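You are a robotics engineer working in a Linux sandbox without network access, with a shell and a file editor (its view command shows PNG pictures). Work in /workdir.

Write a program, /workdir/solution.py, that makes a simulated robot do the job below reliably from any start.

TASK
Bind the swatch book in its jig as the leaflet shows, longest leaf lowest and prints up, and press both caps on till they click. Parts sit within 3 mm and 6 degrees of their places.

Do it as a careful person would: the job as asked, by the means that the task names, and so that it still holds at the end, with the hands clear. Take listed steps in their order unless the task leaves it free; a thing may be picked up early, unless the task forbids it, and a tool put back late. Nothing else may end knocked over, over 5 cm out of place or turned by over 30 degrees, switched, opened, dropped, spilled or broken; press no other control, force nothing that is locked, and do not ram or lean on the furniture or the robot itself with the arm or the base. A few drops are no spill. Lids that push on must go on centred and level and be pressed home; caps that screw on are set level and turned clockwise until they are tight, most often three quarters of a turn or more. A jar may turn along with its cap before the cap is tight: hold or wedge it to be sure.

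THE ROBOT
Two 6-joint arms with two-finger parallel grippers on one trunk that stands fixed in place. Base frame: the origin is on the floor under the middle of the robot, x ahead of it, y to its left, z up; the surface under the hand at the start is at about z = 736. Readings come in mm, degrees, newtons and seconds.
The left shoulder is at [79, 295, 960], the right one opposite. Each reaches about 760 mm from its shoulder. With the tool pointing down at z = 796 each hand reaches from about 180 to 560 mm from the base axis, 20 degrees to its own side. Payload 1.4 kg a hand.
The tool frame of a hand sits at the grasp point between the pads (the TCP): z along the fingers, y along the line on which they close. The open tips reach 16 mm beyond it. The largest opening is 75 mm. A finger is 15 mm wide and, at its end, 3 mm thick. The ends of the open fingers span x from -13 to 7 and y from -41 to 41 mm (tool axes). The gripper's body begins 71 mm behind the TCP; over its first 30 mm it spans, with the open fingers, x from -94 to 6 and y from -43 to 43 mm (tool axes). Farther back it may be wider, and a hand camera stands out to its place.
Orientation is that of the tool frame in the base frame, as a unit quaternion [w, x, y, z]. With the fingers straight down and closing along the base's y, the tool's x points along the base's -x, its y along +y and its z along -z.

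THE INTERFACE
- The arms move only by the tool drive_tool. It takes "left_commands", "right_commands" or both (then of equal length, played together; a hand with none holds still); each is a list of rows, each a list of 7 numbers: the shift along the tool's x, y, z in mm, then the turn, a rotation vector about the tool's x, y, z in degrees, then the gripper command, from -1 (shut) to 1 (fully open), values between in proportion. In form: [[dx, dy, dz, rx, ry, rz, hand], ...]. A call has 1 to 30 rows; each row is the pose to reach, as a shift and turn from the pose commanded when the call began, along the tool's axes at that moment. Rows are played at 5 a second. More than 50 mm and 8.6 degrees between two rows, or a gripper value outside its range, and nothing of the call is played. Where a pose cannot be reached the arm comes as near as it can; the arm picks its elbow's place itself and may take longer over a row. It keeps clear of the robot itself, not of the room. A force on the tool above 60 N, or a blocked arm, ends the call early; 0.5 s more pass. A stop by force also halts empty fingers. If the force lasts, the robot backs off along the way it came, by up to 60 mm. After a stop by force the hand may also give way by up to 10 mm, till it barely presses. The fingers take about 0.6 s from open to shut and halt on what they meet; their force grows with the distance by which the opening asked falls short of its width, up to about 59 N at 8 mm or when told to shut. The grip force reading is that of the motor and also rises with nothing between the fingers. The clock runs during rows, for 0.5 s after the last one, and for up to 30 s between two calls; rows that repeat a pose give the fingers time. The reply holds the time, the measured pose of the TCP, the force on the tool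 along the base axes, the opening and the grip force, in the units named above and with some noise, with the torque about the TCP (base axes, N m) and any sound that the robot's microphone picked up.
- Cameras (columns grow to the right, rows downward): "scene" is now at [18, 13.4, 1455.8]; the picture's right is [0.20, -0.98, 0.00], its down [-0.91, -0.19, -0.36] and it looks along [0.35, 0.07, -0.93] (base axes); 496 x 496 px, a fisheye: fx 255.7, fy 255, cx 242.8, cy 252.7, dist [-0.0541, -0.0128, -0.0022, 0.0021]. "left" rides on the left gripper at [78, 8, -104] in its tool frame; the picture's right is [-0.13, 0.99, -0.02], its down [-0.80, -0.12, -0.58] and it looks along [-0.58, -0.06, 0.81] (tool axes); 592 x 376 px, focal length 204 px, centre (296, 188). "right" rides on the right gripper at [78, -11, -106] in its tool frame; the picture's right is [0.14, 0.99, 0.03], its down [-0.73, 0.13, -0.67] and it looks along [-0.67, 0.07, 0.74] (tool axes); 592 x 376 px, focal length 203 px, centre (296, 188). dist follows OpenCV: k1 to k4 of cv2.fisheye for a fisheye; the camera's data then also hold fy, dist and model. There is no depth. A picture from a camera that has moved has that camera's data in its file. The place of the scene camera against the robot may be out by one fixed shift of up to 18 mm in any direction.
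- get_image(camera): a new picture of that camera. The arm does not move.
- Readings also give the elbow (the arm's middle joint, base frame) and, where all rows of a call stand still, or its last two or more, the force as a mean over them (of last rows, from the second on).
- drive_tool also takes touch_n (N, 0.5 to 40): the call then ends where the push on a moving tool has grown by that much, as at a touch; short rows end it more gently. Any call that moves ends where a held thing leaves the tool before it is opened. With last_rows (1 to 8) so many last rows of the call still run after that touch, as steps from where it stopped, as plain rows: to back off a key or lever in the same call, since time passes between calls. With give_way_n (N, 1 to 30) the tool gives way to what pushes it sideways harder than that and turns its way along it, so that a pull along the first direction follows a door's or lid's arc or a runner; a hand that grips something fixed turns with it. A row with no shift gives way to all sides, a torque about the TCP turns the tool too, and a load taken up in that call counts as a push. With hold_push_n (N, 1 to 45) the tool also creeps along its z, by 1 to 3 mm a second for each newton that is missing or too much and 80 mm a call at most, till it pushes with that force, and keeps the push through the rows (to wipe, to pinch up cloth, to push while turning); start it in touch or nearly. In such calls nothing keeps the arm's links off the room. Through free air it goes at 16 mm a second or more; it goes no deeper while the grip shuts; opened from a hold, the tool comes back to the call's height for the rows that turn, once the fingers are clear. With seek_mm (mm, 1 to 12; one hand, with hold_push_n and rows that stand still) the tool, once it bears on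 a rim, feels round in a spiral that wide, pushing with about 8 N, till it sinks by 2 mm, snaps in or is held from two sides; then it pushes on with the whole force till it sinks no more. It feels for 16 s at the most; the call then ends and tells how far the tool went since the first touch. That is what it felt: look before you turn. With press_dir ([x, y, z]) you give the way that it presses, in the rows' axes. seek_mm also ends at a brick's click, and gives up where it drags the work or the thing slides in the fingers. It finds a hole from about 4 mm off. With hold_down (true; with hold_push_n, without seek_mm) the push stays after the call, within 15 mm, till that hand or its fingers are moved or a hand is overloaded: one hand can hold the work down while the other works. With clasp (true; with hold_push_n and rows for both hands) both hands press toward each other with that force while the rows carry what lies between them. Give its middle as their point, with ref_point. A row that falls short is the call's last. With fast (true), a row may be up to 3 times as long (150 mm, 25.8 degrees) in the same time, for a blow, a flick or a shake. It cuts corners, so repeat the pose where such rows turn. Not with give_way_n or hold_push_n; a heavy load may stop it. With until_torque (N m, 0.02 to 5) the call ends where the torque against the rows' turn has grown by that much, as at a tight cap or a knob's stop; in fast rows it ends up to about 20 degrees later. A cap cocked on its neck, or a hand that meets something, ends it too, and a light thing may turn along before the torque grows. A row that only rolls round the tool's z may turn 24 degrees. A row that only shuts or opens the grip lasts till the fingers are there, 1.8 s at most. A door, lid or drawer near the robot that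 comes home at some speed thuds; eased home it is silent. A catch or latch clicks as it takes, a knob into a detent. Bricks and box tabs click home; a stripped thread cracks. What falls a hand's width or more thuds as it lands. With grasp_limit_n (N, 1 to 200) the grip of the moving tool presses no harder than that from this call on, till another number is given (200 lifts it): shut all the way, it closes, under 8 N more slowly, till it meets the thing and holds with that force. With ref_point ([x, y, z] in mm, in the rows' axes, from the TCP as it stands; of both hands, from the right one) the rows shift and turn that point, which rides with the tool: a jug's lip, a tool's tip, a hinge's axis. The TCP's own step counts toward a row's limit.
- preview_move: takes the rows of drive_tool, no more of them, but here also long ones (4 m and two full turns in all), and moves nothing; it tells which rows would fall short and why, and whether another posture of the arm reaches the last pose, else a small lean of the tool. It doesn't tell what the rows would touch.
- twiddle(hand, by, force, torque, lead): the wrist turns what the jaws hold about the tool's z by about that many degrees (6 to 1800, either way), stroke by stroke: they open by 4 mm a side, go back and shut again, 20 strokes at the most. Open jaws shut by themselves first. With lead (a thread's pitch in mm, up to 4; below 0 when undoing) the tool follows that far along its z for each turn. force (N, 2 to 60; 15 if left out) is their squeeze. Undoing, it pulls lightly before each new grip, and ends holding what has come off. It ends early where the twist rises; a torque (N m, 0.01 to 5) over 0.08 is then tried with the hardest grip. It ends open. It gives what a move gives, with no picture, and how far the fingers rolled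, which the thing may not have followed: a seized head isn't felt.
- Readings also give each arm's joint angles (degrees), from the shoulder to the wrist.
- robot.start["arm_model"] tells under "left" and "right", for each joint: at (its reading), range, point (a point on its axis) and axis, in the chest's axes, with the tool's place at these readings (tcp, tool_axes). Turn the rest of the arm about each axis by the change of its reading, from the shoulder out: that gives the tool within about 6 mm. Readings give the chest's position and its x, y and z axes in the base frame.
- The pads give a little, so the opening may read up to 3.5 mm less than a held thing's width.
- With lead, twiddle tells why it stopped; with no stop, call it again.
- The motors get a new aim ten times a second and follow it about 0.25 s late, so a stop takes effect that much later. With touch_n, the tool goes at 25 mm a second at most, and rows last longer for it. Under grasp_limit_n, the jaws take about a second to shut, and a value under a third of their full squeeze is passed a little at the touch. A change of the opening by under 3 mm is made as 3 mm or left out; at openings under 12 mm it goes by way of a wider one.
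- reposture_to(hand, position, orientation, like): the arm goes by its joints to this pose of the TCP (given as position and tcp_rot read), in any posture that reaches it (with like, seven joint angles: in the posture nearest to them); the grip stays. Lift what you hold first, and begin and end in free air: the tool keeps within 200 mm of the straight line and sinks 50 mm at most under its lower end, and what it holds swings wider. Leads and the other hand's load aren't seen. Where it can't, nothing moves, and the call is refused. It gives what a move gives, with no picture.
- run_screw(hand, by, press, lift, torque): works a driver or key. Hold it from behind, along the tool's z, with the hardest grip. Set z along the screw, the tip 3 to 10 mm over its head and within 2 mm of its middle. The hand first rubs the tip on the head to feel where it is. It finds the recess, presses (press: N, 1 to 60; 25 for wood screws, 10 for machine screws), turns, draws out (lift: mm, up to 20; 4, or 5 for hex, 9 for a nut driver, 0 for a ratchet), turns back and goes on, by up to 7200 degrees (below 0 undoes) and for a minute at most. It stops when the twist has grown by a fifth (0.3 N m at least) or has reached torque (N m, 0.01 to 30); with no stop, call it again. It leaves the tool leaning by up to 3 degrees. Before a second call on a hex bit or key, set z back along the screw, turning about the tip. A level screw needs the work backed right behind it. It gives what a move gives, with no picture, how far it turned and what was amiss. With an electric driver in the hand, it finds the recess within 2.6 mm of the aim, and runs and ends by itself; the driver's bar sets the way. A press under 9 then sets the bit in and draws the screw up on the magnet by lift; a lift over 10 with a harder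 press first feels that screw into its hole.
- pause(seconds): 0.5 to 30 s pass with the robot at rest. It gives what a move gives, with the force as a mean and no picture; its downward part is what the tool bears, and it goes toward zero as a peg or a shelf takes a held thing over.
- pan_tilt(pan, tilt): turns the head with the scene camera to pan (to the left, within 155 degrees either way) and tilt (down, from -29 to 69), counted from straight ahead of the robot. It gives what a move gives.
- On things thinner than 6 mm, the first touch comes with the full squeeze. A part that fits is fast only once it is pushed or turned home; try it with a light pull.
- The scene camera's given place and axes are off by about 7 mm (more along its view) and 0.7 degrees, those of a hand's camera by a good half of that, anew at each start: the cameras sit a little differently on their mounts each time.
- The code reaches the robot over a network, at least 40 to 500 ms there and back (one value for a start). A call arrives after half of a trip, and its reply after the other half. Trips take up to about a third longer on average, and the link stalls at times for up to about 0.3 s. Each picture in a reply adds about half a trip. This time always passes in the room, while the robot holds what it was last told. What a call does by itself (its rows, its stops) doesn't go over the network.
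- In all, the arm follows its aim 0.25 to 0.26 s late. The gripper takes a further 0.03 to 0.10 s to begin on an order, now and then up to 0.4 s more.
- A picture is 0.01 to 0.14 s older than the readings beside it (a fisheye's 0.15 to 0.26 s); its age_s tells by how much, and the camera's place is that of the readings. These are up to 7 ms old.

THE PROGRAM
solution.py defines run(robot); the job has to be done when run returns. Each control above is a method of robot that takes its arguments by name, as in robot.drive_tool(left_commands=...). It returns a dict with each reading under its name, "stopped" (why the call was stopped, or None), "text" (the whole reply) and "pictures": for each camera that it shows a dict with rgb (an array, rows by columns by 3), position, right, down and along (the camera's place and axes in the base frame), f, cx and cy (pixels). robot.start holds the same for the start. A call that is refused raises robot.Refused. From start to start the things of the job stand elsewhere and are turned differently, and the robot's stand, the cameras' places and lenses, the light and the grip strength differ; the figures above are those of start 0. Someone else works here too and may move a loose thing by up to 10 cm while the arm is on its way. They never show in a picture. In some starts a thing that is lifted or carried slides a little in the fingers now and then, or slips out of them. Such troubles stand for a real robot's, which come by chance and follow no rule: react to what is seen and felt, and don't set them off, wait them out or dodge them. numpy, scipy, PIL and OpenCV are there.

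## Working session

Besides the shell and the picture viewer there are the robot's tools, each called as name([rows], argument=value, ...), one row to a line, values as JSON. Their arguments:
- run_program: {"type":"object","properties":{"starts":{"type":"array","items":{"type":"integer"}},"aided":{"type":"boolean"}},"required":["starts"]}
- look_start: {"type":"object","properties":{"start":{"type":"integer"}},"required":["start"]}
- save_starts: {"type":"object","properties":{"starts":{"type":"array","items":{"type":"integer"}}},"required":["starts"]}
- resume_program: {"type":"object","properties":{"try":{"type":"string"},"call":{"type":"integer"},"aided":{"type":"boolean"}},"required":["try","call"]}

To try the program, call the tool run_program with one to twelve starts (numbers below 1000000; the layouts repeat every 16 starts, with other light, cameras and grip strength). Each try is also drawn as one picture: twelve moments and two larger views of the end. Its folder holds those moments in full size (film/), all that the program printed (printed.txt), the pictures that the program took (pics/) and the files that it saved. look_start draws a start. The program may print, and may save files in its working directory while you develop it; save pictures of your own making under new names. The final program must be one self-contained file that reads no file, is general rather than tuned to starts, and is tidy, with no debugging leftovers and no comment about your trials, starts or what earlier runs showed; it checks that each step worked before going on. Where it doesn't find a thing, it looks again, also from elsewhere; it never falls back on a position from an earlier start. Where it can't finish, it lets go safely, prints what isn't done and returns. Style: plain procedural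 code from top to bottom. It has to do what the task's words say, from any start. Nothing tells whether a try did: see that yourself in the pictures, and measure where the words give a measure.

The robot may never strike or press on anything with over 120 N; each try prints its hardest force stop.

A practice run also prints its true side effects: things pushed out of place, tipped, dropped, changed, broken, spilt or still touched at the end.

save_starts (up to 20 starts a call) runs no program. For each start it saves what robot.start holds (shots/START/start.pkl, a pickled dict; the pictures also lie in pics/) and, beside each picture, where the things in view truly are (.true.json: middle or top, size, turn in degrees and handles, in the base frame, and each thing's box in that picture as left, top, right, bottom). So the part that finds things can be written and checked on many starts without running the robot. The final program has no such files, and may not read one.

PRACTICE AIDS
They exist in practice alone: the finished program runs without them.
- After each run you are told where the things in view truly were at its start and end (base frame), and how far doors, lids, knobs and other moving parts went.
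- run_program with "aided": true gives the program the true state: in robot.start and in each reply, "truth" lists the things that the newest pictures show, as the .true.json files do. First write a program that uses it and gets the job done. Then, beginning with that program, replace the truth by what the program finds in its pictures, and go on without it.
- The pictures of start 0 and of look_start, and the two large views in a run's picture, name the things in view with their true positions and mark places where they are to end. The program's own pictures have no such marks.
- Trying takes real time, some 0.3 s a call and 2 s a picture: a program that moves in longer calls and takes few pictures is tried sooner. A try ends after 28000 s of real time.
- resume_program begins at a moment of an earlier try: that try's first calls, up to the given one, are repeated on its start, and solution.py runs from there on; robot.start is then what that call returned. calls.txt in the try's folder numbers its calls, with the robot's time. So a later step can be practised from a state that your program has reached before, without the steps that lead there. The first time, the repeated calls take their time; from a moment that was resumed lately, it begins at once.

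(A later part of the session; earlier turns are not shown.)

```bash
cd /workdir; cat dev/move.py dev/hand.py
```

```text
# ---------------------------------------------------------------- moving and looking

TIP = 15.7  # the fingertips' reach beyond the TCP
TIP_CORNERS = np.array([(-10, 0, TIP), (7, 0, TIP)])
EMPTY = 8.0  # shut fingers that are closer than this hold nothing
# Per joint: how far friction keeps it behind its command (going down, going up), the run-up from which it comes to
# rest repeatably, its range, and its stiffness in N mm a radian.
TRAIL = np.array([[-0.4, -1.8, -0.7, -0.75, -0.8, -0.75], [0.4, 1.35, 0.8, 0.6, 0.85, 0.75]])
RUN_UP = np.array([0.7, 0.9, 0.7, -1.7, 1.7, 1.0])
RANGE = np.array([[-140, -85, 10, -89, -89, -119.5], [140, 110, 165, 89, 89, 119.5]])
STIFFNESS = np.array([80, 76, 76, 11, 10, 10]) * 1000.0
SWING = 330.0  # this close to its base, a hand swings clear of what stands at the back of the table
NEAR = 280.0  # nearer than this, a rising or turning hand may meet the robot's body


class Setback(Exception):
    """A step did not work."""


def listen(arm, reply):
    """A cap snaps as it goes home, and pops if it comes loose again."""
    arm["heard"] += re.findall(r"\b(click|snap|pop)\b", reply["text"])


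def read(arm, reply):
    hand, side = arm["hand"], SIDE[arm["hand"]]
    swing, lift, _, elbow, pitch, lean, roll = reply[hand + "_joint angles"]
    q = np.array([-side * swing, lift, elbow, pitch, side * (90 - lean), -side * roll])
    q += np.linalg.pinv(slopes(arm, q)[:3]) @ (reply[hand + "_position"] - forward(arm, q)[:3, 3])
    arm.update(joints=q, posture=reply[hand + "_joint angles"], width=reply[hand + "_grip_width"],
               force=reply[hand + "_wrist_force"])
    listen(arm, reply)


def new_arm(robot, hand, heard):
    arm = arm_links(robot.start["arm_model"][hand], robot.start["chest position"])
    arm.update(robot=robot, hand=hand, error=np.zeros(6), kick=np.full((2, 6), 1.25), opening=OPEN, held=None,
               parked=False, adrift=False, hitches=[], heard=heard)
    read(arm, robot.start)
    mount = inv(tool(arm)) @ camera_pose(robot.start["pictures"][hand])
    arm.update(aim=arm["joints"], given_mount=mount, mount=mount, lens=robot.start["pictures"][hand])
    return arm


def tool(arm):
    return forward(arm, arm["joints"] + arm["error"])


def reaches(arm, T, margin=2):
    return joints_for(arm, T, arm["error"])[1] > margin


def strain(arm, T):
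    """The cost of working at a pose: with its elbow nearly straight the arm is hard to steer."""
    return max(0, 62 - joints_for(arm, T, arm["error"])[0][2]) ** 2 / 60


def raised(T, height):
    return pose((0, 0, height)) @ T


def tool_at(place, heading, pitch=0, roll=0):
    """The tool with its fingertips at a place and its camera toward heading; pitch brings the camera overhead."""
    return pose(place, (0, 0, heading)) @ pose(turn=(180 + roll, 0, 0)) @ pose(turn=(0, pitch, 0)) @ pose((0, 0, -TIP))


def heel(T):
    """How far a fingertip's lower corner lies below its middle."""
    return put(T, (0, 0, TIP))[2] - put(T, TIP_CORNERS)[:, 2].min()


def bearing(arm, point):
    return np.degrees(np.arctan2(*(point - arm["base"])[1::-1]))


def leaned(arm, T, pivot, lean):
    """T tipped about a pivot toward the arm, which lets the arm reach farther."""
    return pose(pivot, put(pose(turn=(0, 0, bearing(arm, pivot))), (0, -lean, 0))) @ pose(-pivot) @ T


def commands(arm, rows):
    steps = [inv(forward(arm, arm["aim"])) @ forward(arm, q) for q in rows]
    grip = 2 * arm["opening"] / OPEN - 1
    return {arm["hand"] + "_commands": [np.r_[step[:3, 3], turn_of(step), grip].tolist() for step in steps]}


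def unhindered(arm, T):
    """Whether the arm keeps clear of the robot's own body at a pose and above it, with a little to spare."""
    def clear(height):
        row = joints_for(arm, pose((*(14 * inward / norm(inward)), height)) @ T, arm["error"])[0]
        text = arm["robot"].preview_move(**commands(arm, [row]))["text"]
        return "no clear posture" not in text or "other arm" in text

    if any(norm((T - other)[:2, 3]) < 25 and norm(turn_of(inv(T) @ other)) < 12 for other in arm["hitches"]):
        return False
    x, y = abs(arm["base"][:2])
    inward = [x, np.clip(T[1, 3], -y, y)] - T[:2, 3]
    return T[0, 3] > 340 or all(clear(height) for height in (-8, 48, 20))


def regain_aim(arm):
    """Rows count from the commanded pose. After a call that ended early, command a known one."""
    T = forward(arm, arm["aim"])
    quaternion = np.roll(Rotation.from_matrix(T[:3, :3]).as_quat(), 1)
    try:
        read(arm, arm["robot"].reposture_to(hand=arm["hand"], position=T[:3, 3].tolist(),
                                            orientation=quaternion.tolist(), like=list(arm["posture"])))
        arm["adrift"] = False
    except arm["robot"].Refused as refusal:
        print(f"{arm['hand']} arm: {refusal}")


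def play(arm, aims, hold=0, **options):
    """Command the joints through these angles, in as many rows as that takes."""
    rows = [arm["aim"]]
    for aim in np.clip(aims, *RANGE):
        step = inv(forward(arm, rows[-1])) @ forward(arm, aim)
        count = max(norm(step[:3, 3]) / 42, norm(turn_of(step)) / 7.5, abs(aim - rows[-1]).max() / 7.5)
        rows += list(np.linspace(rows[-1], aim, int(count) + 2)[1:])
    rows = rows[1:] + rows[-1:] * hold
    while rows:
        reply = arm["robot"].drive_tool(**commands(arm, rows[:30]), **options)
        read(arm, reply)
        arm.update(aim=rows[:30][-1], parked=False)
        if reply["stopped"] or "out of reach" in reply["text"]:
            arm.update(aim=arm["joints"], adrift=True, hitches=arm["hitches"] + [tool(arm)] * ("body" in reply["text"]))
            raise Setback(reply["stopped"] or "the arm fell short")
        if arm["held"] is not None and arm["width"] < EMPTY:
            raise Setback("it slipped out of the fingers")
        rows = rows[30:]


def follow(arm, poses, hold=0):
    """Bring the tool through these poses, each joint commanded ahead by as much as it trails."""
    last, lead, aims = arm["joints"], arm["aim"] - arm["joints"], []
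    for T in poses:
        q = joints_for(arm, T, arm["error"])[0]
        last, lead = q, np.clip(lead + 12 * (q - last), *TRAIL)
        aims.append(q + lead)
    play(arm, aims, hold)


def between(A, B, part):
    T = A @ pose(turn=part * turn_of(inv(A) @ B))
    T[:3, 3] += part * (B - A)[:3, 3]
    return T


def eased(count):
    return (1 - np.cos(np.linspace(0, np.pi, int(count) + 5)[1:])) / 2


def line(A, B):
    return [between(A, B, part) for part in eased(max(norm((B - A)[:3, 3]) / 15, norm(turn_of(inv(A) @ B)) / 4))]


def move(arm, T):
    follow(arm, line(tool(arm), T), 3)


def settle(arm, T):
    """Come down to a pose with every joint taking its run-up."""
    follow(arm, line(tool(arm), forward(arm, joints_for(arm, T)[0] - RUN_UP)), 1)
    move(arm, T)


def swung(arm, T, height):
    """The tool pose T raised by a turn of the shoulder alone."""
    q = joints_for(arm, T)[0]
    q[1] += height / slopes(arm, q)[2, 1]
    return forward(arm, q)


def point_of(arm):
    """What the hand aims with: the thing it holds, or else its fingertips."""
    return pose((0, 0, TIP)) if arm["held"] is None else arm["held"]


def above(arm, T):
    return ((tool(arm) - T) @ point_of(arm))[2, 3]


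def tap_wrist(arm, T, rest, slack):
    """Tap the wrist joints, which stick when moved slowly, till the shoulder alone can bring the tool to T.

    Returns the number of taps."""
    goal = T @ point_of(arm)
    for taps in range(8):
        q, now = arm["joints"], tool(arm) @ point_of(arm)
        J = slopes(arm, q + arm["error"], point_of(arm))[[0, 1, 2, 5]]
        need = np.linalg.solve(J[:, [1, 3, 4, 5]], np.r_[(goal - now)[:3, 3], turn_of(goal @ inv(now))[2]])
        need = np.r_[0, 0, 0, need[1:]]
        if norm(J @ need) < slack + 0.04 * taps:
            break
        need = np.clip(need, -0.6, 0.6) * (abs(need) * np.linalg.norm(J, axis=0) > slack / 2)
        rest, side = np.r_[rest[:3], (q + TRAIL.mean(0))[3:]], ((need > 0).astype(int), range(6))
        play(arm, [rest, rest + np.sign(need) * arm["kick"][side] + 2 * need, rest], 1)
        TAPS.append((SPY[0].n, arm["hand"], q, need, np.sign(need) * arm["kick"][side] + 2 * need, rest, arm["joints"]))  #D
        shortfall = np.sign(need) * np.clip(need + q - arm["joints"], -0.3, 0.3)
        arm["kick"][side] = np.clip(arm["kick"][side] + 0.7 * shortfall, 0.7, 1.9)
    return taps


def take_aim(arm, T, see, slack, rounds=3):
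    """Look and tap in turns. see(T) tells by the hand's camera where the tool pose T lies.

    Returns that pose, and whether the aim is steady."""
    rest = arm["joints"] + TRAIL.mean(0)
    for _ in range(rounds):
        T = see(T)
        off = six(inv(T @ point_of(arm)) @ tool(arm) @ point_of(arm))  #D
        taps = tap_wrist(arm, T, rest, slack)
        say(' hover', off, 'taps', taps, 'elbow', int(arm['joints'][2]))  #D
        if taps <= 1:
            break
    return T, taps <= 4


def line_up(arm, T, see, height, slack):
    """Hover this high over the tool pose T, from where the shoulder alone brings the tool to it. Returns T as seen."""
    for _ in range(3):
        settle(arm, swung(arm, T, height))
        T, steady = take_aim(arm, T, see, slack)
        if steady and abs(above(arm, T) - height) < 5:
            break
    return T


def dip(arm, T, depth):
    """Lower the tool by the shoulder to the height of T, and from there straight down.

    The straighter the elbow, the more of that way is lost in the shoulder's friction."""
    fall = above(arm, T) + np.clip((100 - arm["joints"][2]) / 27, -0.7, 2)
    way = [swung(arm, tool(arm), -fall * part) for part in (0.05, 0.1, 0.3, 0.55, 0.8, 1)]
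    follow(arm, way + [raised(way[-1], -z) for z in np.linspace(0, depth, int(depth / 2.5) + 2)[1:]], 3)


def way_out(arm, T, height, swings):
    """Poses that lead from T up to a height, and to where the hand is free to turn or to swing round the arm's base."""
    rise, out = max(0, height - T[2, 3]), (T[:3, 3] - arm["base"]) * [1, 1, 0]
    spare = min(T[0, 3] - NEAR, put(T, -arm["tool"])[0] + 75 - NEAR) - 30 * min(2, len(arm["hitches"]))
    top = pose((np.clip(-spare, 0, 0.6 * rise), 0, rise)) @ T
    if spare < 0:
        return [T, top, pose((-spare * (T[2, 3] < height + 110), 0, rise)) @ T]
    return [T, top, pose(-out * swings * np.clip(1 - SWING / norm(out), 0, spare / out[0])) @ top]


def route(arm, T, height, swings):
    """Poses that lead up to a height, round the arm's base, and down to T. A held thing stays level."""
    def lines(poses):
        return [X for A, B in zip(poses, poses[1:]) if norm(A - B) > 1 for X in line(A, B)]

    before, after = way_out(arm, tool(arm), height, swings), way_out(arm, T, height, swings)[::-1]
    slants = [inv(pose(X[:3, 3] * [1, 1, 0], (0, 0, heading_of(X)))) @ X for X in (before[-1], after[0])]
    first, last = (joints_for(arm, X)[0] for X in (before[-1], after[0]))
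    arc = []
    for part in eased(abs(last - first).max() / 4):
        X = forward(arm, first + part * (last - first))
        arc.append(pose(X[:3, 3] * [1, 1, 0], (0, 0, heading_of(X))) @ between(*slants, part))
    return lines(before) + arc + lines(after)


def travel(arm, T, height):
    """Go to a pose, with the arm drawn in on the way if that leads far round its base or beyond its reach."""
    way = route(arm, T, height, abs(bearing(arm, T[:3, 3]) - bearing(arm, tool(arm)[:3, 3])) > 8)
    follow(arm, way if all(reaches(arm, X, 0) for X in way) else route(arm, T, height, True), 3)
    lag = arm["aim"] - arm["joints"]
    if arm["adrift"] or abs(lag - np.clip(lag, *TRAIL)).max() > 1:
        say('REGAIN', arm['hand'], arm['adrift'], lag)  #D
        regain_aim(arm)


def grip_to(arm, opening, **options):
    arm["opening"] = min(opening, OPEN)
    play(arm, [arm["aim"]], 1 if opening else 4, **options)


def balanced(view, table):
    view["clear"] = np.pad(view["clear"][2:-2, 2:-2], 2)
    view["colour"] = (view["rgb"] / table_colour(view, table)).astype(np.float32)
    view["wood"] = soft(view, "wood")
    return view


def look(job, arm):
    reply = job["robot"].get_image(camera=arm["hand"])
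    view = dict(reply["pictures"][arm["hand"]])
    listen(arm, reply)
    arm["joints"] = joints_for(arm, camera_pose(view) @ inv(arm["given_mount"]))[0]
    view.update(joints=arm["joints"], pose=tool(arm) @ arm["mount"],
                clear=beside_gripper(view, arm["mount"], arm["width"]))
    return balanced(view, job["table"])


def park(job, arm):
    """Put an arm aside, commanded to just where it rests, as a stop of the other arm would leave it."""
    if not arm["parked"]:
        side = SIDE[arm["hand"]]
        travel(arm, tool_at((200, 500 * side, job["table"] + 200), 180 + 55 * side), job["table"] + 120)
        play(arm, [arm["joints"]])
        arm["parked"] = True


def go(job, arm, T):
    """Travel clear of the things on the table, with the other arm out of the way."""
    for other in job["arms"]:
        if other is not arm:
            park(job, other)
    travel(arm, T, job["table"] + 85)


def look_down(job, arm, point, heading, height, back=35, pitch=15):
    """A view of a point past the open fingers, from the pose in reach that is most like the one asked for."""
    choices = itertools.product(range(-12, 61, 3), range(-180, 180, 10))
    for lean, turn in sorted(choices, key=lambda c: 4 * abs(c[0]) + abs(c[1])):
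        T = leaned(arm, pose(point, (0, 0, heading + turn)) @ tool_at((-back, 0, height), 0, pitch), point, lean)
        if reaches(arm, T, 3) and unhindered(arm, T):
            arm["opening"] = OPEN
            go(job, arm, T)
            view = look(job, arm)
            view["tinted"] = soft(view, "tinted")
            return view
    raise Setback("out of reach")


def survey(job):
    """The whole table as the head's camera sees it."""
    for arm in job["arms"]:
        park(job, arm)
    view = dict(job["robot"].get_image(camera="scene")["pictures"]["scene"])
    view.update(pose=job["head_error"] @ camera_pose(view), clear=np.ones(view["rgb"].shape[:2], np.float32))
    if job["leaflet"] is not None:
        hide(view["clear"], pixels(view, put(inv(view["pose"]), job["leaflet"])))
    return balanced(view, job["table"])
# ---------------------------------------------------------------- taking, setting down and leading onto the posts

HOVER = 7.0  # a thing is lined up this far above the posts' tips
FRONT, FLANK = 170.0, 480.0  # beyond these, ahead or to the side, a thing is clear of the robot's stand
GIVE = 0.85  # the opening reads this much less than a held thing's width


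def cheapest(ways):
    return sorted(ways, key=lambda way: way[0])


def first(count, ways):
    return list(itertools.islice(ways, count))


def bare_spots(job, corners, headings):
    """(cost, pose) of places on the table close beside the jig where a thing with this outline can be put down."""
    view, half = survey(job), np.array([340, 200])
    x, y = np.meshgrid(*[np.arange(-h, h, 2.0) for h in half])
    uv, seen = plane_pixels(view, *put(job["jig"], np.dstack([x, y, 0 * x - BOARD_THICK])).transpose(2, 0, 1))
    bare = cv2.medianBlur((seen * (sample(likeness(view, "clutter"), uv) < 0.7)).astype(np.uint8), 3)
    room = 2 * cv2.distanceTransform(np.pad(bare[1:-1, 1:-1], 1), cv2.DIST_L2, 5)
    x, y = np.meshgrid(*np.linspace(corners.min(0)[:2], corners.max(0)[:2], 40).T)
    body, spots = np.dstack([x, y, 0 * x]), []
    for along, side, heading in itertools.product(range(-200, 201, 20), (1, -1), headings):
        row = []
        for out in range(80, 161, 4):
            T = pose((along, side * out, -BOARD_THICK), (0, 0, heading)) @ pose(-corners[:4].mean(0))
            margin = sample(room, (put(T, body)[..., :2] + half) / 2, cv2.INTER_LINEAR).min()
            behind = side * inv(job["jig"])[1, 3] < 0
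            if margin > 4:
                row.append((25 / min(margin, 25) + abs(along) / 100 + out / 100 + 2 * behind, job["jig"] @ T))
        spots += cheapest(row)[:1]
    say('spots', len(spots))  #D
    return cheapest(spots)


def works_at(arm, T, margin=2):
    """Whether the hand gets to a pose and just above it, with its camera looking past the robot's stand."""
    x, y, _ = put(T, arm["mount"][:3, 3])
    return (x > FRONT or abs(y) > FLANK) and reaches(arm, T, margin) and reaches(arm, raised(T, 25))


def shunned(job, T):
    """Extra cost for a grip like one that has been tried in vain."""
    return 4 * sum(norm((T - other)[:3, 3]) < 8 and norm(turn_of(inv(T) @ other)) < 25 for other in job["tried"])


def occupied(job, view, T, xs, ys):
    """Extra cost for the jig or other things on a grid of points about T."""
    x, y = np.meshgrid(xs, ys)
    points = put(levelled(T), np.dstack([x, y, 0 * x]))
    uv, seen = plane_pixels(view, *points.transpose(2, 0, 1))
    over_jig = (abs(put(inv(job["jig"]), points)[..., :2]) < (BOARD_X, BOARD_Y)).all(2)
    return 60 * np.maximum(over_jig, np.where(seen, sample(view["tinted"], uv), 0.1)).mean()


def crowding(job, view, T, half):
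    """Extra cost for what lies under the open fingers and their sloping backs, round a thing of this half width."""
    along, across = np.arange(-16 - 60 * max(0, T[2, 0]), 10), np.outer((1, -1), half + np.arange(5, 16))
    return occupied(job, view, T @ pose((0, 0, TIP)), along, across)


def best_reach(job, choices, place):
    """The best arm and choice out of (cost, tool pose in the frame of place, ...)."""
    ways = cheapest((cost + strain(arm, place @ T) + shunned(job, place @ T), arm, T, more) for arm in job["arms"]
                    for cost, T, *more in choices if works_at(arm, raised(place @ T, -8), 4))
    for _, arm, T, more in ways:
        if unhindered(arm, place @ T):
            job["tried"].append(place @ T)
            return arm, T, *more
    raise Setback("out of reach")


def close_in(arm, T, see, slack, floor, extra=0.5):
    """Bring the open fingers down onto a grip, aiming extra below it.

    What the thing lies on may stop them as far above the grip as floor."""
    for _ in range(7):
        T = line_up(arm, T, see, 13, 1.0)
        dip(arm, raised(T, -extra), 0)
        T = see(T)
        off, high = inv(T) @ tool(arm), above(arm, T)
        say(' high', high, six(off), floor, extra)  #D
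        highest = max(slack + 0.4, floor + min(extra, 3) if extra > 1.4 else 0)
        if -slack < high < highest and (abs(off[:2, 3]) < (4, 3.5)).all():
            return T
        if extra > 3 and high > slack:
            break
        extra += np.clip(0.5 * high, -1.5, 1.5)
    raise Setback("the fingers did not get into place")


def shove(job, arm, T, see, shift):
    """Bring the shut fingers down to the tool pose T, and push what lies before them by shift."""
    grip_to(arm, 0)
    go(job, arm, raised(T, 45))
    T = line_up(arm, see(T), see, 22, 2.5)
    dip(arm, T, 0)
    say('shove', six(inv(see(T)) @ tool(arm)), arm['force'], shift)  #D
    follow(arm, line(T, pose(shift) @ T), 3)
    say('shoved', look(job, arm)['n'], arm['force'], six(inv(pose(shift) @ T) @ tool(arm)))  #D
    move(arm, pose(40 * UP - shift / 6) @ tool(arm))


def pinch(arm, width, force):
    """Shut the fingers on a thing of about this width. Returns its measured width."""
    grip_to(arm, 0, grasp_limit_n=force)
    say('width', arm['width'], width)  #D
    if abs(arm["width"] + GIVE - width) > 3:
        raise Setback("the grip missed")
    return arm["width"] + GIVE


def lift(arm, held):
    """Raise what the fingers grip, which has the pose held in the tool frame."""
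    arm.update(held=held, origin=tool(arm) @ held)
    move(arm, raised(tool(arm), 30))


def let_go(arm, room=13):
    arm["held"] = None
    grip_to(arm, arm["width"] + room)
    move(arm, raised(tool(arm), 45))


def put_down(job, arm, spot):
    go(job, arm, raised(spot @ inv(arm["held"]), 10))
    move(arm, raised(spot @ inv(arm["held"]), -1))
    let_go(arm)


def free_hands(job, place):
    """After a setback, put back what is still held, unless it is on the posts.

    Returns where to look for the thing that was taken at place."""
    for arm in job["arms"]:
        held, arm["held"] = arm["held"], None
        if held is not None:
            grip_to(arm, 0)
            if arm["width"] > EMPTY and arm["origin"] is not None:
                arm["held"] = held
                place = arm["origin"]
                put_down(job, arm, place)
            else:
                place = levelled(tool(arm) @ held)
                place[2, 3] = job["table"] + 15
        if not arm["opening"]:
            let_go(arm)
    return place


def straddle(job, top, depth):
    """Set open fingers on both sides of the book, this deep below a pose in the jig's frame. Returns their arm."""
    def see(_):
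        see_jig(job, arm, look(job, arm))
        return arm["jig"] @ top @ grip

    def see_level(_):
        T = see(None)
        say(' stack', above(arm, T))  #D
        return raised(T, above(arm, T))

    grips = [tool_at((0, 0, 0), turn, pitch) for turn in (0, 180) for pitch in range(-30, 31, 5)]
    arm, grip = best_reach(job, [(heel(grip), raised(grip, heel(grip))) for grip in grips], job["jig"] @ top)
    grip_to(arm, OPEN)
    visit_jig(job, arm, raised(job["jig"] @ top @ grip, 30))
    dip(arm, line_up(arm, arm["jig"] @ top @ grip, see, HOVER + THICK, 1.0), depth)
    short = depth + above(arm, see(None))
    say(' short', short)  #D
    if short > 1.5:
        move(arm, raised(tool(arm), -short))
    take_aim(arm, None, see_level, 0.8)
    return arm


def centre_cover(job):
    """Slide a back cover that juts out over the jig's rim back toward the middle, where the fences still bear it."""
    for _ in range(3):
        middle = pose((-job["size"] * POST_X, 0, job["size"] * COVER_THICK))
        (x, y, z), due = job["book"][:3, 3], job["size"] * POST_X
        if x < due + 6 and abs(y) < 8.5:
            return
        goal = pose((min(x, due + 2), np.clip(y, -3, 3), z), UP * np.clip(heading_of(job["book"]), -1, 1))
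        try:
            arm = straddle(job, job["book"] @ middle, 6.5)
            pinch(arm, 2 * COVER_Y * job["size"], 15)
            move(arm, raised(arm["jig"] @ goal @ inv(arm["jig"] @ job["book"]) @ tool(arm), 3))
        except Setback as setback:
            say('SETBACK', setback)  #D
            print(f"back cover: {setback}")
        free_hands(job, None)
        find_posts(job)


def lead_on(job, arm, entry, see_held):
    """Start the held thing onto the posts. entry is its pose at their tips, counted from midway between these."""
    def goal(shift):
        return arm["jig"] @ tips(job) @ entry @ pose(shift) @ inv(arm["held"])

    def see(_):
        see_jig(job, arm, see_held())
        return goal((x, y, 0))

    arm["jig"] = job["jig"]
    go(job, arm, goal((-20, 0, HOVER + 9)))
    for misses, (x, y) in enumerate([(0, 0), (0, 0), (-1.2, 0), (1.2, 0), (0, 1.2), (0, -1.2), (-2.4, 0), (2.4, 0)]):
        see_tips(job, see_jig(job, arm, see_held()), anchored=misses > 0)
        dip(arm, line_up(arm, goal((x, y, 0)), see, HOVER, 0.45), 7)
        off = (tool(arm) - see(None)) @ arm["held"]
        say(' entered', six(inv(goal((0, 0, 0)) @ arm["held"]) @ tool(arm) @ arm["held"]))  #D
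        if -5.5 < off[2, 3] < -0.5:
            move(arm, raised(tool(arm), -9 - off[2, 3]))
            off = (tool(arm) - see(None)) @ arm["held"]
            say(' entered', six(inv(goal((0, 0, 0)) @ arm["held"]) @ tool(arm) @ arm["held"]), 'again')  #D
        if off[2, 3] < -4 and norm(off[:2, 3]) < 3:
            arm["origin"] = None
            return
        move(arm, raised(tool(arm), HOVER + 5))
        move(arm, goal((-20, 0, HOVER + 5)))
    raise Setback("it did not go over the posts")
```

```bash
cd /workdir; cat dev/caps.py dev/job.py dev/setup.py
```

```text
# ---------------------------------------------------------------- the caps

CAP_GRIP = 6.0  # the fingertips' height above a cap's mouth
CAP_SLIDE = 7.0  # a cap slides this far onto its post before it has to be pressed


def post(job, which):
    """A post's tip, in the jig's frame."""
    return tips(job) @ pose(job["size"] * PAIR[which])


def cap_guesses(job, last):
    if last is not None:
        yield last
    found = match(survey(job), CAP_BOXES, job["table"] + 8, (FRONT, 820), (-580, 580), [0], 2, 5)
    say('scene caps', [(round(float(score), 2), T[:2, 3].round()) for score, T in found])  #D
    yield from (T for score, T in found if score > 0.25)


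def find_cap(job, last):
    """Pose of a loose cap, and the view that shows it. Notes the cap's tumble."""
    def loose(T, margin):
        capped = [job["jig"] @ post(job, which) for which in (0, 1) if which not in job["bare"]]
        return all(norm((T - other)[:2, 3]) > margin for other in capped)

    for guess in cap_guesses(job, last):
        arm = nearest_arm(job, guess[:3, 3])
        if guess is last or loose(guess, 40):
            view = look_down(job, arm, guess[:3, 3], 180 + bearing(arm, guess[:3, 3]), 70, 10, 5)
            place, job["tumble"], quality = spot_cap(view, job["size"], (*guess[:2, 3], job["table"]), 40)
            view["cap"] = inv(view["pose"]) @ place, job["size"], job["tumble"]  #D
            say('found cap', quality, six(place), job["tumble"], place[2, 3] - job["table"])  #D
            if quality > 0.7 and loose(place, 15):
                return levelled(place), view
    raise Setback("not found")


def cap_holds(arm, point, pitch):
    """The tool poses in reach that hold a cap standing at a point."""
    poses = [tool_at(point + CAP_GRIP * UP, heading, pitch) for heading in range(0, 360, 10)]
    return [T for T in poses if works_at(arm, T, 4)]


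def obstruction(job, view, T):
    """The cost of what stands in the way of a grip on a cap. A slant can bring the camera down low, too."""
    under_camera = occupied(job, view, T @ pose(TIP * UP), range(15, 170, 5), range(-30, 31, 10))
    return crowding(job, view, T, CAP_R) + under_camera * max(0, -T[2, 0] - 0.3)


def cap_spots(job):
    return bare_spots(job, oblong(-2 * CAP_R, 2 * CAP_R, 2 * CAP_R), [0])[:20]


def awkwardness(job, T, pitch):
    """The cost of setting a cap with the tool at T. The fingers' sloping backs must not come down on the first cap."""
    turn = heading_of(inv(job["jig"]) @ T)
    return abs(pitch - 15) / 5 + abs(turn - 60) / 90 + pitch * (0 not in job["bare"] and abs(turn + 90) < 70)


def plan_cap(job, which, place, view):
    """(arm, tool pose at the cap, tool pose where it is taken, whether that is the post or a spot for a new grip)."""
    tip, picks, binding = (job["jig"] @ post(job, which))[:3, 3], [], []
    for arm, pitch in itertools.product(job["arms"], range(-35, 31, 5)):
        holds = cheapest((obstruction(job, view, T) + strain(arm, T) / 2 + abs(joints_for(arm, T)[0][5]) / 100
                          + shunned(job, T), arm, pitch, T) for T in cap_holds(arm, place[:3, 3], pitch))
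        picks += first(1, (hold for hold in holds if strain(arm, hold[3]) < 7 and unhindered(arm, hold[3])))
        binding += cheapest((awkwardness(job, T, pitch) + strain(arm, T), arm, pitch, T)
                            for T in cap_holds(arm, tip, pitch) if pitch >= 0)[:1]
    ways = [(cost + more, arm, T, goal, True) for cost, arm, pitch, T in picks for more, other, same, goal in binding
            if other is arm and same == pitch]
    for best, binder, binding_pitch, _ in cheapest(binding)[:1]:
        if not picks or ways and cheapest(ways)[0][0] < best + 5:
            break
        for extra, spot in cap_spots(job):
            onward = sorted(strain(binder, T) for T in cap_holds(binder, spot[:3, 3], binding_pitch))[3:4]
            ways += [(best + 4 + cost + extra + more + abs(pitch - 5) / 5 + norm(turn_of(inv(T) @ goal)) / 90,
                      arm, T, goal, False)
                     for more in onward for cost, arm, pitch, T in picks for goal in cap_holds(arm, spot[:3, 3], pitch)]
    return next((way[1:] for way in cheapest(ways) if unhindered(way[1], way[3])), None)


def see_cap(job, view, guess, spread, reach=0):
    guess = onto_spots(view, inv(view["pose"]) @ guess, -soft(view, "purple"), [8 * UP], (4, 14), (reach, reach))[0]
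    seen, quality = fit_cap(view, cap_body(job["size"], job["tumble"]), guess, spread, (9, 5, 3))
    view["cap"] = seen, job["size"], job["tumble"]  #D
    view["q"] = quality  #D
    if quality < 0.2:
        say('cap quality', quality)  #D
        raise Setback("not where it was expected")
    return view["pose"] @ seen


def see_held_cap(job, arm):
    """A view in which the held cap is measured anew and then masked out."""
    view = look(job, arm)
    place = see_cap(job, view, tool(arm) @ arm["held"], (3, 1, 0.2, 0.5, 2, 0.01))
    arm["held"], seen = inv(tool(arm)) @ place, inv(view["pose"]) @ place
    hide(view["clear"], pixels(view, put(seen, silhouette(seen, cap_body(job["size"], job["tumble"]))[:, 0])))
    return view


def cap_tracker(job, arm, place, T):
    """A function that tells by the hand's camera where the tool pose T lies, which goes with the cap at place."""
    def see(target):
        cap = see_cap(job, look(job, arm), target @ inv(T) @ place, (6, 6, 3, 0.01, 0.01, 0.01), 14)
        return pose((cap - place)[:3, 3]) @ T

    return see


def draw_in(job, place):
    """Hook a cap that is too far out with the back of the shut fingers and draw it nearer. Returns its new place."""
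    arm = nearest_arm(job, place[:3, 3])
    heading = bearing(arm, place[:3, 3])
    outward = put(pose(turn=(0, 0, heading)), (1, 0, 0))
    point = place[:3, 3] + 18 * outward + 3 * UP
    hooks = [leaned(arm, tool_at(point, heading + 85) @ pose((4, 0, 0)), point, lean) for lean in range(30, 66, 5)]
    T = next((T for T in hooks if reaches(arm, T, 10)), hooks[-1])
    if not reaches(arm, T, 1) or not reaches(arm, pose(-60 * outward) @ T):
        raise Setback("out of reach")
    shove(job, arm, T, cap_tracker(job, arm, place, T), -55 * outward)
    return pose(-50 * outward) @ place


def take_cap(job, arm, place, T):
    see = cap_tracker(job, arm, place, T)
    grip_to(arm, 2 * CAP_R * job["size"] + 16)
    go(job, arm, raised(T, 35))
    job["tried"].append(T)
    cap = pose((close_in(arm, see(T), see, 2.3, 0) @ inv(T) @ place)[:3, 3], (0, 0, heading_of(T)))
    pinch(arm, 2 * CAP_R * job["size"], 30)
    lift(arm, inv(tool(arm)) @ cap)
    see_held_cap(job, arm)
    say('held cap', six(arm['held']))  #D


def right_cap(job, place, view):
    """Tip a cap that has fallen over by most of a quarter turn: set down, it falls the rest. Returns its new place.

    If the hand can't get at it at the slant that this takes, the cap only goes to a better spot."""
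    choices = []
    for turn, pitch in itertools.product(range(0, 360, 10), range(-35, 36, 10)):
        toward_dome = np.cos(np.radians(turn)) if job["tumble"] == 90 else -np.sign(pitch)
        grip, tips_it = tool_at(CAP_GRIP * UP, turn, pitch), -pitch * toward_dome > 20
        cost = (35 - abs(pitch)) / 3 if tips_it else 12 + abs(pitch) / 5
        if abs(toward_dome) > 0.9:
            cost += 80 * (1 - abs(toward_dome)) + obstruction(job, view, place @ grip)
            choices.append((cost, grip, -35 * np.sign(pitch) if tips_it else pitch))
    arm, grip, pitch = best_reach(job, choices, place)
    goals = cheapest((cost + strain(arm, T) + obstruction(job, view, T) + norm(turn_of(inv(place @ grip) @ T)) / 90, T)
                     for cost, spot in cap_spots(job) for T in cap_holds(arm, spot[:3, 3], pitch))
    goal = next((T for _, T in goals if unhindered(arm, T)), place @ grip)
    say('righting', arm['hand'], job["tumble"], six(grip), pitch, six(goal))  #D
    take_cap(job, arm, place, place @ grip)
    spot = goal @ arm["held"]
    put_down(job, arm, raised(spot, job["table"] - put(spot, cap_body(job["size"], job["tumble"]))[:, 2].min()))
    return pose(put(goal, TIP * UP))


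def gauge_cap(job, arm, stand):
    """Stand the held cap on the book for a moment, which tells its distance from the camera better than its size."""
    arm["jig"] = job["jig"]
    go(job, arm, raised(arm["jig"] @ stand @ inv(arm["held"]), 25))
    see_jig(job, arm, see_held_cap(job, arm))
    move(arm, raised(arm["jig"] @ stand @ inv(arm["held"]), -8))
    normal, place = (see_jig(job, arm, see_held_cap(job, arm))["jig"] @ stand)[:3, 2:].T
    cap = inv(arm["mount"]) @ arm["held"]
    say('gauge', six(inv(arm["jig"] @ stand) @ tool(arm) @ arm["held"]), arm['force'])  #D
    cap[:3, 3] *= (normal @ place) / (normal @ cap[:3, 3])
    arm["held"] = arm["mount"] @ cap
    move(arm, raised(tool(arm), 25))


def set_cap(job, arm, which, goal):
    turn = UP * (heading_of(goal) - heading_of(job["jig"] @ tips(job)))
    gauge_cap(job, arm, seat(job, "title cover") @ pose((-32, 0, 0), turn))
    lead_on(job, arm, pose(job["size"] * PAIR[which] - 0.5 * UP, turn), lambda: see_held_cap(job, arm))
    let_go(arm, 7)


def cap_seat(job, which):
    """Where a cap sits on a post, in the jig's frame."""
    return raised(post(job, which), -job["size"] * CAP_SLIDE)


def sits_on_post(job, which):
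    for view in views_of_posts(job):
        guess = view["jig"] @ cap_seat(job, which)
        seen, quality = fit_cap(view, cap_body(job["size"], 0), guess, (4, 4, 2, 0.5, 0.5, 0.01), (12, 6, 3))
        view["cap"] = seen, job["size"]  #D
        say('on post', quality, six(inv(guess) @ seen))  #D
        if quality > 0.6 and norm((seen - guess)[:3, 3]) < 8:
            shift_book(job, *(job["book"] + inv(view["jig"]) @ (seen - guess))[:2, 3])
            return True
    return False


def clicked(job):
    return job["heard"][-1:] in (["click"], ["snap"])


def bear_down(arm, start, force):
    """Bear straight down with the fingertips: each joint is commanded as far from start as its torque takes."""
    J = slopes(arm, arm["joints"] + arm["error"], point_of(arm))
    play(arm, np.linspace(arm["aim"], start + np.degrees(np.degrees(-J[2]) * force / STIFFNESS), 4)[1:], 2)


def press_cap(job, which):
    """Press on top of the cap that sits on a post with the shut fingertips, harder and harder till it clicks."""
    top = job["size"] * CAP_TOP * UP
    choices = [(abs(roll) / 2 + abs(turn - 60) / 60, tool_at(top, turn, 0, roll) @ pose((1.5, 0, 0)))
               for turn, roll in itertools.product(range(-180, 180, 10), range(-20, 21, 5))]
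    arm, touch = best_reach(job, choices, job["jig"] @ cap_seat(job, which))
    grip_to(arm, 0)
    visit_jig(job, arm, raised(job["jig"] @ cap_seat(job, which) @ touch, 25))
    place = levelled(arm["jig"] @ cap_seat(job, which))
    see = cap_tracker(job, arm, place, place @ touch)
    T = line_up(arm, place @ touch, see, HOVER, 0.7)
    dip(arm, T, 1)
    say(' touch', six(inv(see(T)) @ tool(arm)), arm['force'], arm['hand'], six(T))  #D
    start = arm["joints"]
    for force in 8, 14, 20, 26, 32, 38, 48, 58, 70:
        bear_down(arm, start, force)
        say(' press', force, arm['force'])  #D
        if clicked(job) or arm["force"][2] > 52:
            break
    say(' pressed', six(inv(see(raised(T, above(arm, T)))) @ tool(arm)))  #D
    bear_down(arm, start, 0)
    move(arm, raised(tool(arm), 30))


def cap_post(job, which):
    """Step by step: right a cap, draw it in or pass it on as needed, set it on the post, press it, and see it there."""
    place, job["tried"] = None, []
    job["heard"].clear()
    for _ in range(18):
        try:
            place, target = free_hands(job, place), job["jig"] @ post(job, which)
            if place is not None and norm((place - target)[:2, 3]) < 30 and sits_on_post(job, which):
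                if clicked(job):
                    job["bare"].remove(which)
                    return
                press_cap(job, which)
                continue
            place, view = find_cap(job, place)
            if job["tumble"]:
                place = right_cap(job, place, view)
                continue
            plan = plan_cap(job, which, place, view)
            if plan is None:
                place = draw_in(job, place)
                continue
            arm, T, goal, binds = plan
            say('plan', arm['hand'], six(T), six(goal), binds)  #D
            take_cap(job, arm, place, T)
            if binds:
                place = target
                set_cap(job, arm, which, goal)
            else:
                place = pose(put(goal, (0, 0, TIP)) - CAP_GRIP * UP, (0, 0, heading_of(goal)))
                put_down(job, arm, place)
        except Setback as setback:
            say('SETBACK', setback)  #D
            print(f"cap: {setback}")
    raise Setback("a cap could not be pressed on")
# ---------------------------------------------------------------- the job


def stand_clear(job):
    """Let go of whatever is held and take both hands away."""
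    for _ in range(3):
        try:
            free_hands(job, None)
            for arm in job["arms"]:
                park(job, arm)
            return
        except (Setback, job["robot"].Refused) as trouble:
            print(f"while standing clear: {trouble}")


def run(robot):
    job = {"robot": robot, "table": 740.0, "head_error": np.eye(4), "leaflet": None, "widths": [], "heard": [],
           "tried": [], "leaves": 0, "bare": [0, 1], "tumble": 0}
    job["arms"] = [new_arm(robot, hand, job["heard"]) for hand in HANDS]
    try:
        calibrate(job, find_jig(job))
        find_posts(job)
        centre_cover(job)
        for name in LEAVES:
            checkpoint(job, name)  #D
            bind_leaf(job, name)
        checkpoint(job, "square")  #D
        square_stack(job)
        for which in 0, 1:
            checkpoint(job, which)  #D
            cap_post(job, which)
        print("The book is bound, and both caps have clicked.")
        if not square_stack(job):
            print("Not done: the leaves do not lie square.")
        next(views_of_posts(job))  #D
    except (Setback, robot.Refused) as trouble:
        undone = list(LEAVES)[job["leaves"]:] + ["a cap"] * len(job["bare"])
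        print(f"Stopped: {trouble}. Not in place: {', '.join(undone)}.")
    stand_clear(job)
    survey(job)  #D
# ---------------------------------------------------------------- getting to know the place


def find_jig(job):
    for pan, tilt in (0, 60), (20, 55), (-20, 55), (0, 68):
        job["robot"].pan_tilt(pan=pan, tilt=tilt)
        view = survey(job)
        T = match(view, JIG_BOXES, job["table"] + 8, (200, 750), (-400, 400), range(0, 180, 3), 3)[0][1]
        view["jig"], quality = fit_jig(view, inv(view["pose"]) @ T, (10, 10, 5, 0.3, 0.3, 4), (4, 2))
        if quality > 0.5:
            job["jig"] = levelled(view["pose"] @ view["jig"])
            return view
    raise Setback("the jig was not found")


def look_at_jig(job, arm, turn, height):
    """A list of the one view that shows the jig from this side, or else an empty one."""
    x, y, z = middle = job["jig"][:3, 3]
    try:
        view = look_down(job, arm, middle, 180 + bearing(arm, middle) + turn, height, -10, 8)
    except Setback as setback:
        say('SETBACK', setback)  #D
        print(f"looking at the jig: {setback}")
        return []
    T = match(view, JIG_BOXES, z, (x - 50, x + 50), (y - 50, y + 50), heading_of(job["jig"]) + np.arange(-12, 13, 3))
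    view["jig"], quality = fit_jig(view, inv(view["pose"]) @ T[0][1], (20, 20, 20, 5, 5, 5), (18, 12, 8, 4, 2))
    say('jig view', arm['hand'], quality)  #D
    return [view] if quality > 0.55 else []


def calibrate(job, scene):
    """The jig is level and of known size: views of it tell by how much each arm's joints and cameras read wrong."""
    middle, sightings = job["jig"][:3, 3], []
    for arm in job["arms"][::-1]:
        views = []
        for turn, height in (100, 70), (35, 130), (-35, 70), (-100, 130), (0, 100), (70, 100), (-70, 100):
            if len(views) < 4:
                views += look_at_jig(job, arm, turn, height)
        if len(views) < 3:
            raise Setback("the jig was not seen from close by")
        arm["mount"], quality = fit_mount(views, arm["given_mount"])
        say('mount', quality, (arm['mount'] - arm['given_mount'])[:3, 3])  #D
        sightings += [(arm, view) for view in views]

    def misfit(x):
        job["jig"] = pose(middle + x[12:15], (0, 0, heading_of(scene["pose"] @ scene["jig"]) + x[15]))
        job["arms"][0]["error"], job["arms"][1]["error"] = x[:6], x[6:12]
        gaps = [inv(job["jig"]) @ forward(arm, view["joints"] + arm["error"]) @ arm["mount"] @ view["jig"]
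                for arm, view in sightings]
        spread = 2 * [0.5, 1.6, 2.4, 2.7, 1.4, 2] + [8, 8, 10, 0.5]
        return np.concatenate([np.r_[D[:3, 3] / 2, turn_of(D) / 0.6] for D in gaps] + [x / spread])

    x = least_squares(misfit, np.zeros(16), loss="soft_l1").x
    say('calib', x, misfit(x).std())  #D
    misfit(x)
    job["table"] = job["jig"][2, 3] - BOARD_THICK
    job["head_error"] = job["jig"] @ inv(levelled(scene["pose"] @ scene["jig"]))
    scene["pose"] = job["head_error"] @ scene["pose"]
    job["leaflet"] = leaflet_outline(scene, job["table"], heading_of(job["jig"]))


def nearest_arm(job, point):
    return min(job["arms"], key=lambda arm: norm(arm["base"] - point))


def set_size(job, size):
    job["size"] = size
    job["book"][2, 3] = FENCE if size > RECESS else 0


def shift_book(job, x, y):
    """Note that the posts stand here in the jig's frame. Pushed aside, they swing the back cover about its far end."""
    _, home_y, heading = job["home"]
    job["book"] = pose((x, y, job["book"][2, 3]), (0, 0, heading + np.degrees((y - home_y) / (2 * POST_X))))


def tips(job):
    """The point midway between the posts' tips, in the jig's frame."""
    return raised(job["book"], job["size"] * POST_TOP)


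def see_tips(job, view, reach=8, anchored=False):
    """Note where the bare posts now stand, since the back cover can shift in the jig.

    Along the jig that takes a view of its end, unless one from close by has just anchored it."""
    free = job["leaves"] and job["size"] * (POST_TOP - COVER_THICK - THICK * job["leaves"])
    seen, quality = fit_tips(view, job["size"], view["jig"] @ tips(job), reach, free, job["bare"])
    x, y, _ = (inv(view["jig"]) @ seen)[:3, 3]
    view["tips"] = seen, job["size"], free, list(job["bare"])  #D
    say(' tips', (inv(view["jig"]) @ seen)[:2, 3], quality, shows_end(view, view["jig"]).all())  #D
    if quality > 0.35:
        shift_book(job, x if anchored or shows_end(view, view["jig"]).all() else job["book"][0, 3], y)
    return quality > 0.35


def see_jig(job, arm, view):
    """Find the jig in a view, and note where it lies by this arm's readings in this posture."""
    rise = 3 if arm["jig"] is job["jig"] else 1
    for spread, reaches in ((3, 3, rise, 0.5, 0.5, 0.7), (8, 4)), ((8, 8, 2.5 * rise, 1, 1, 2), (16, 10, 6, 3)):
        view["jig"], quality = fit_jig(view, inv(view["pose"]) @ levelled(arm["jig"]), spread, reaches)
        view["book"] = job.get("book", UP).copy(), job.get("size")  #D
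        view["jq"] = quality  #D
        if quality > 0.7:
            break
    if quality < 0.5:
        say('jig quality', quality)  #D
        raise Setback("the jig is not where it was expected")
    arm["jig"] = view["pose"] @ view["jig"]
    return view


def visit_jig(job, arm, T):
    go(job, arm, T)
    arm["jig"] = job["jig"]
    return see_jig(job, arm, look(job, arm))


def inspect(job, point, height, back):
    """A view of a point of the jig's frame, with the jig found in it."""
    point = put(job["jig"], point)
    arm = nearest_arm(job, point)
    arm["jig"] = job["jig"]
    return see_jig(job, arm, look_down(job, arm, point, heading_of(job["jig"]), height, back))


def views_of_posts(job):
    """Views of the posts from above, from one place after another."""
    return (inspect(job, tips(job)[:3, 3], height, back) for height, back in ((35, 30), (25, 40), (50, 20)))


def find_posts(job):
    """Measure the back cover and the tips of its posts against the jig, at whichever end of it they stand."""
    for height in 70, 70, 90, 90, 55, 55:
        try:
            cover, size = fit_cover(inspect(job, (POST_X, 0, POST_TOP), height, 45))
            job["book"] = cover @ pose((size * POST_X, 0, 0))
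            job["home"] = [*job["book"][:2, 3], heading_of(cover)]
            set_size(job, size)
            say('cover', six(job["book"]), size, LOG[-1]['jq'])  #D
            if any(see_tips(job, view) for view in views_of_posts(job)):
                job["home"][0] = job["book"][0, 3]
                return
        except Setback as setback:
            say('SETBACK', setback)  #D
            print(f"looking for the posts: {setback}")
        job["jig"] = job["jig"] @ pose(turn=(0, 0, 180))
    raise Setback("the posts were not found")
```

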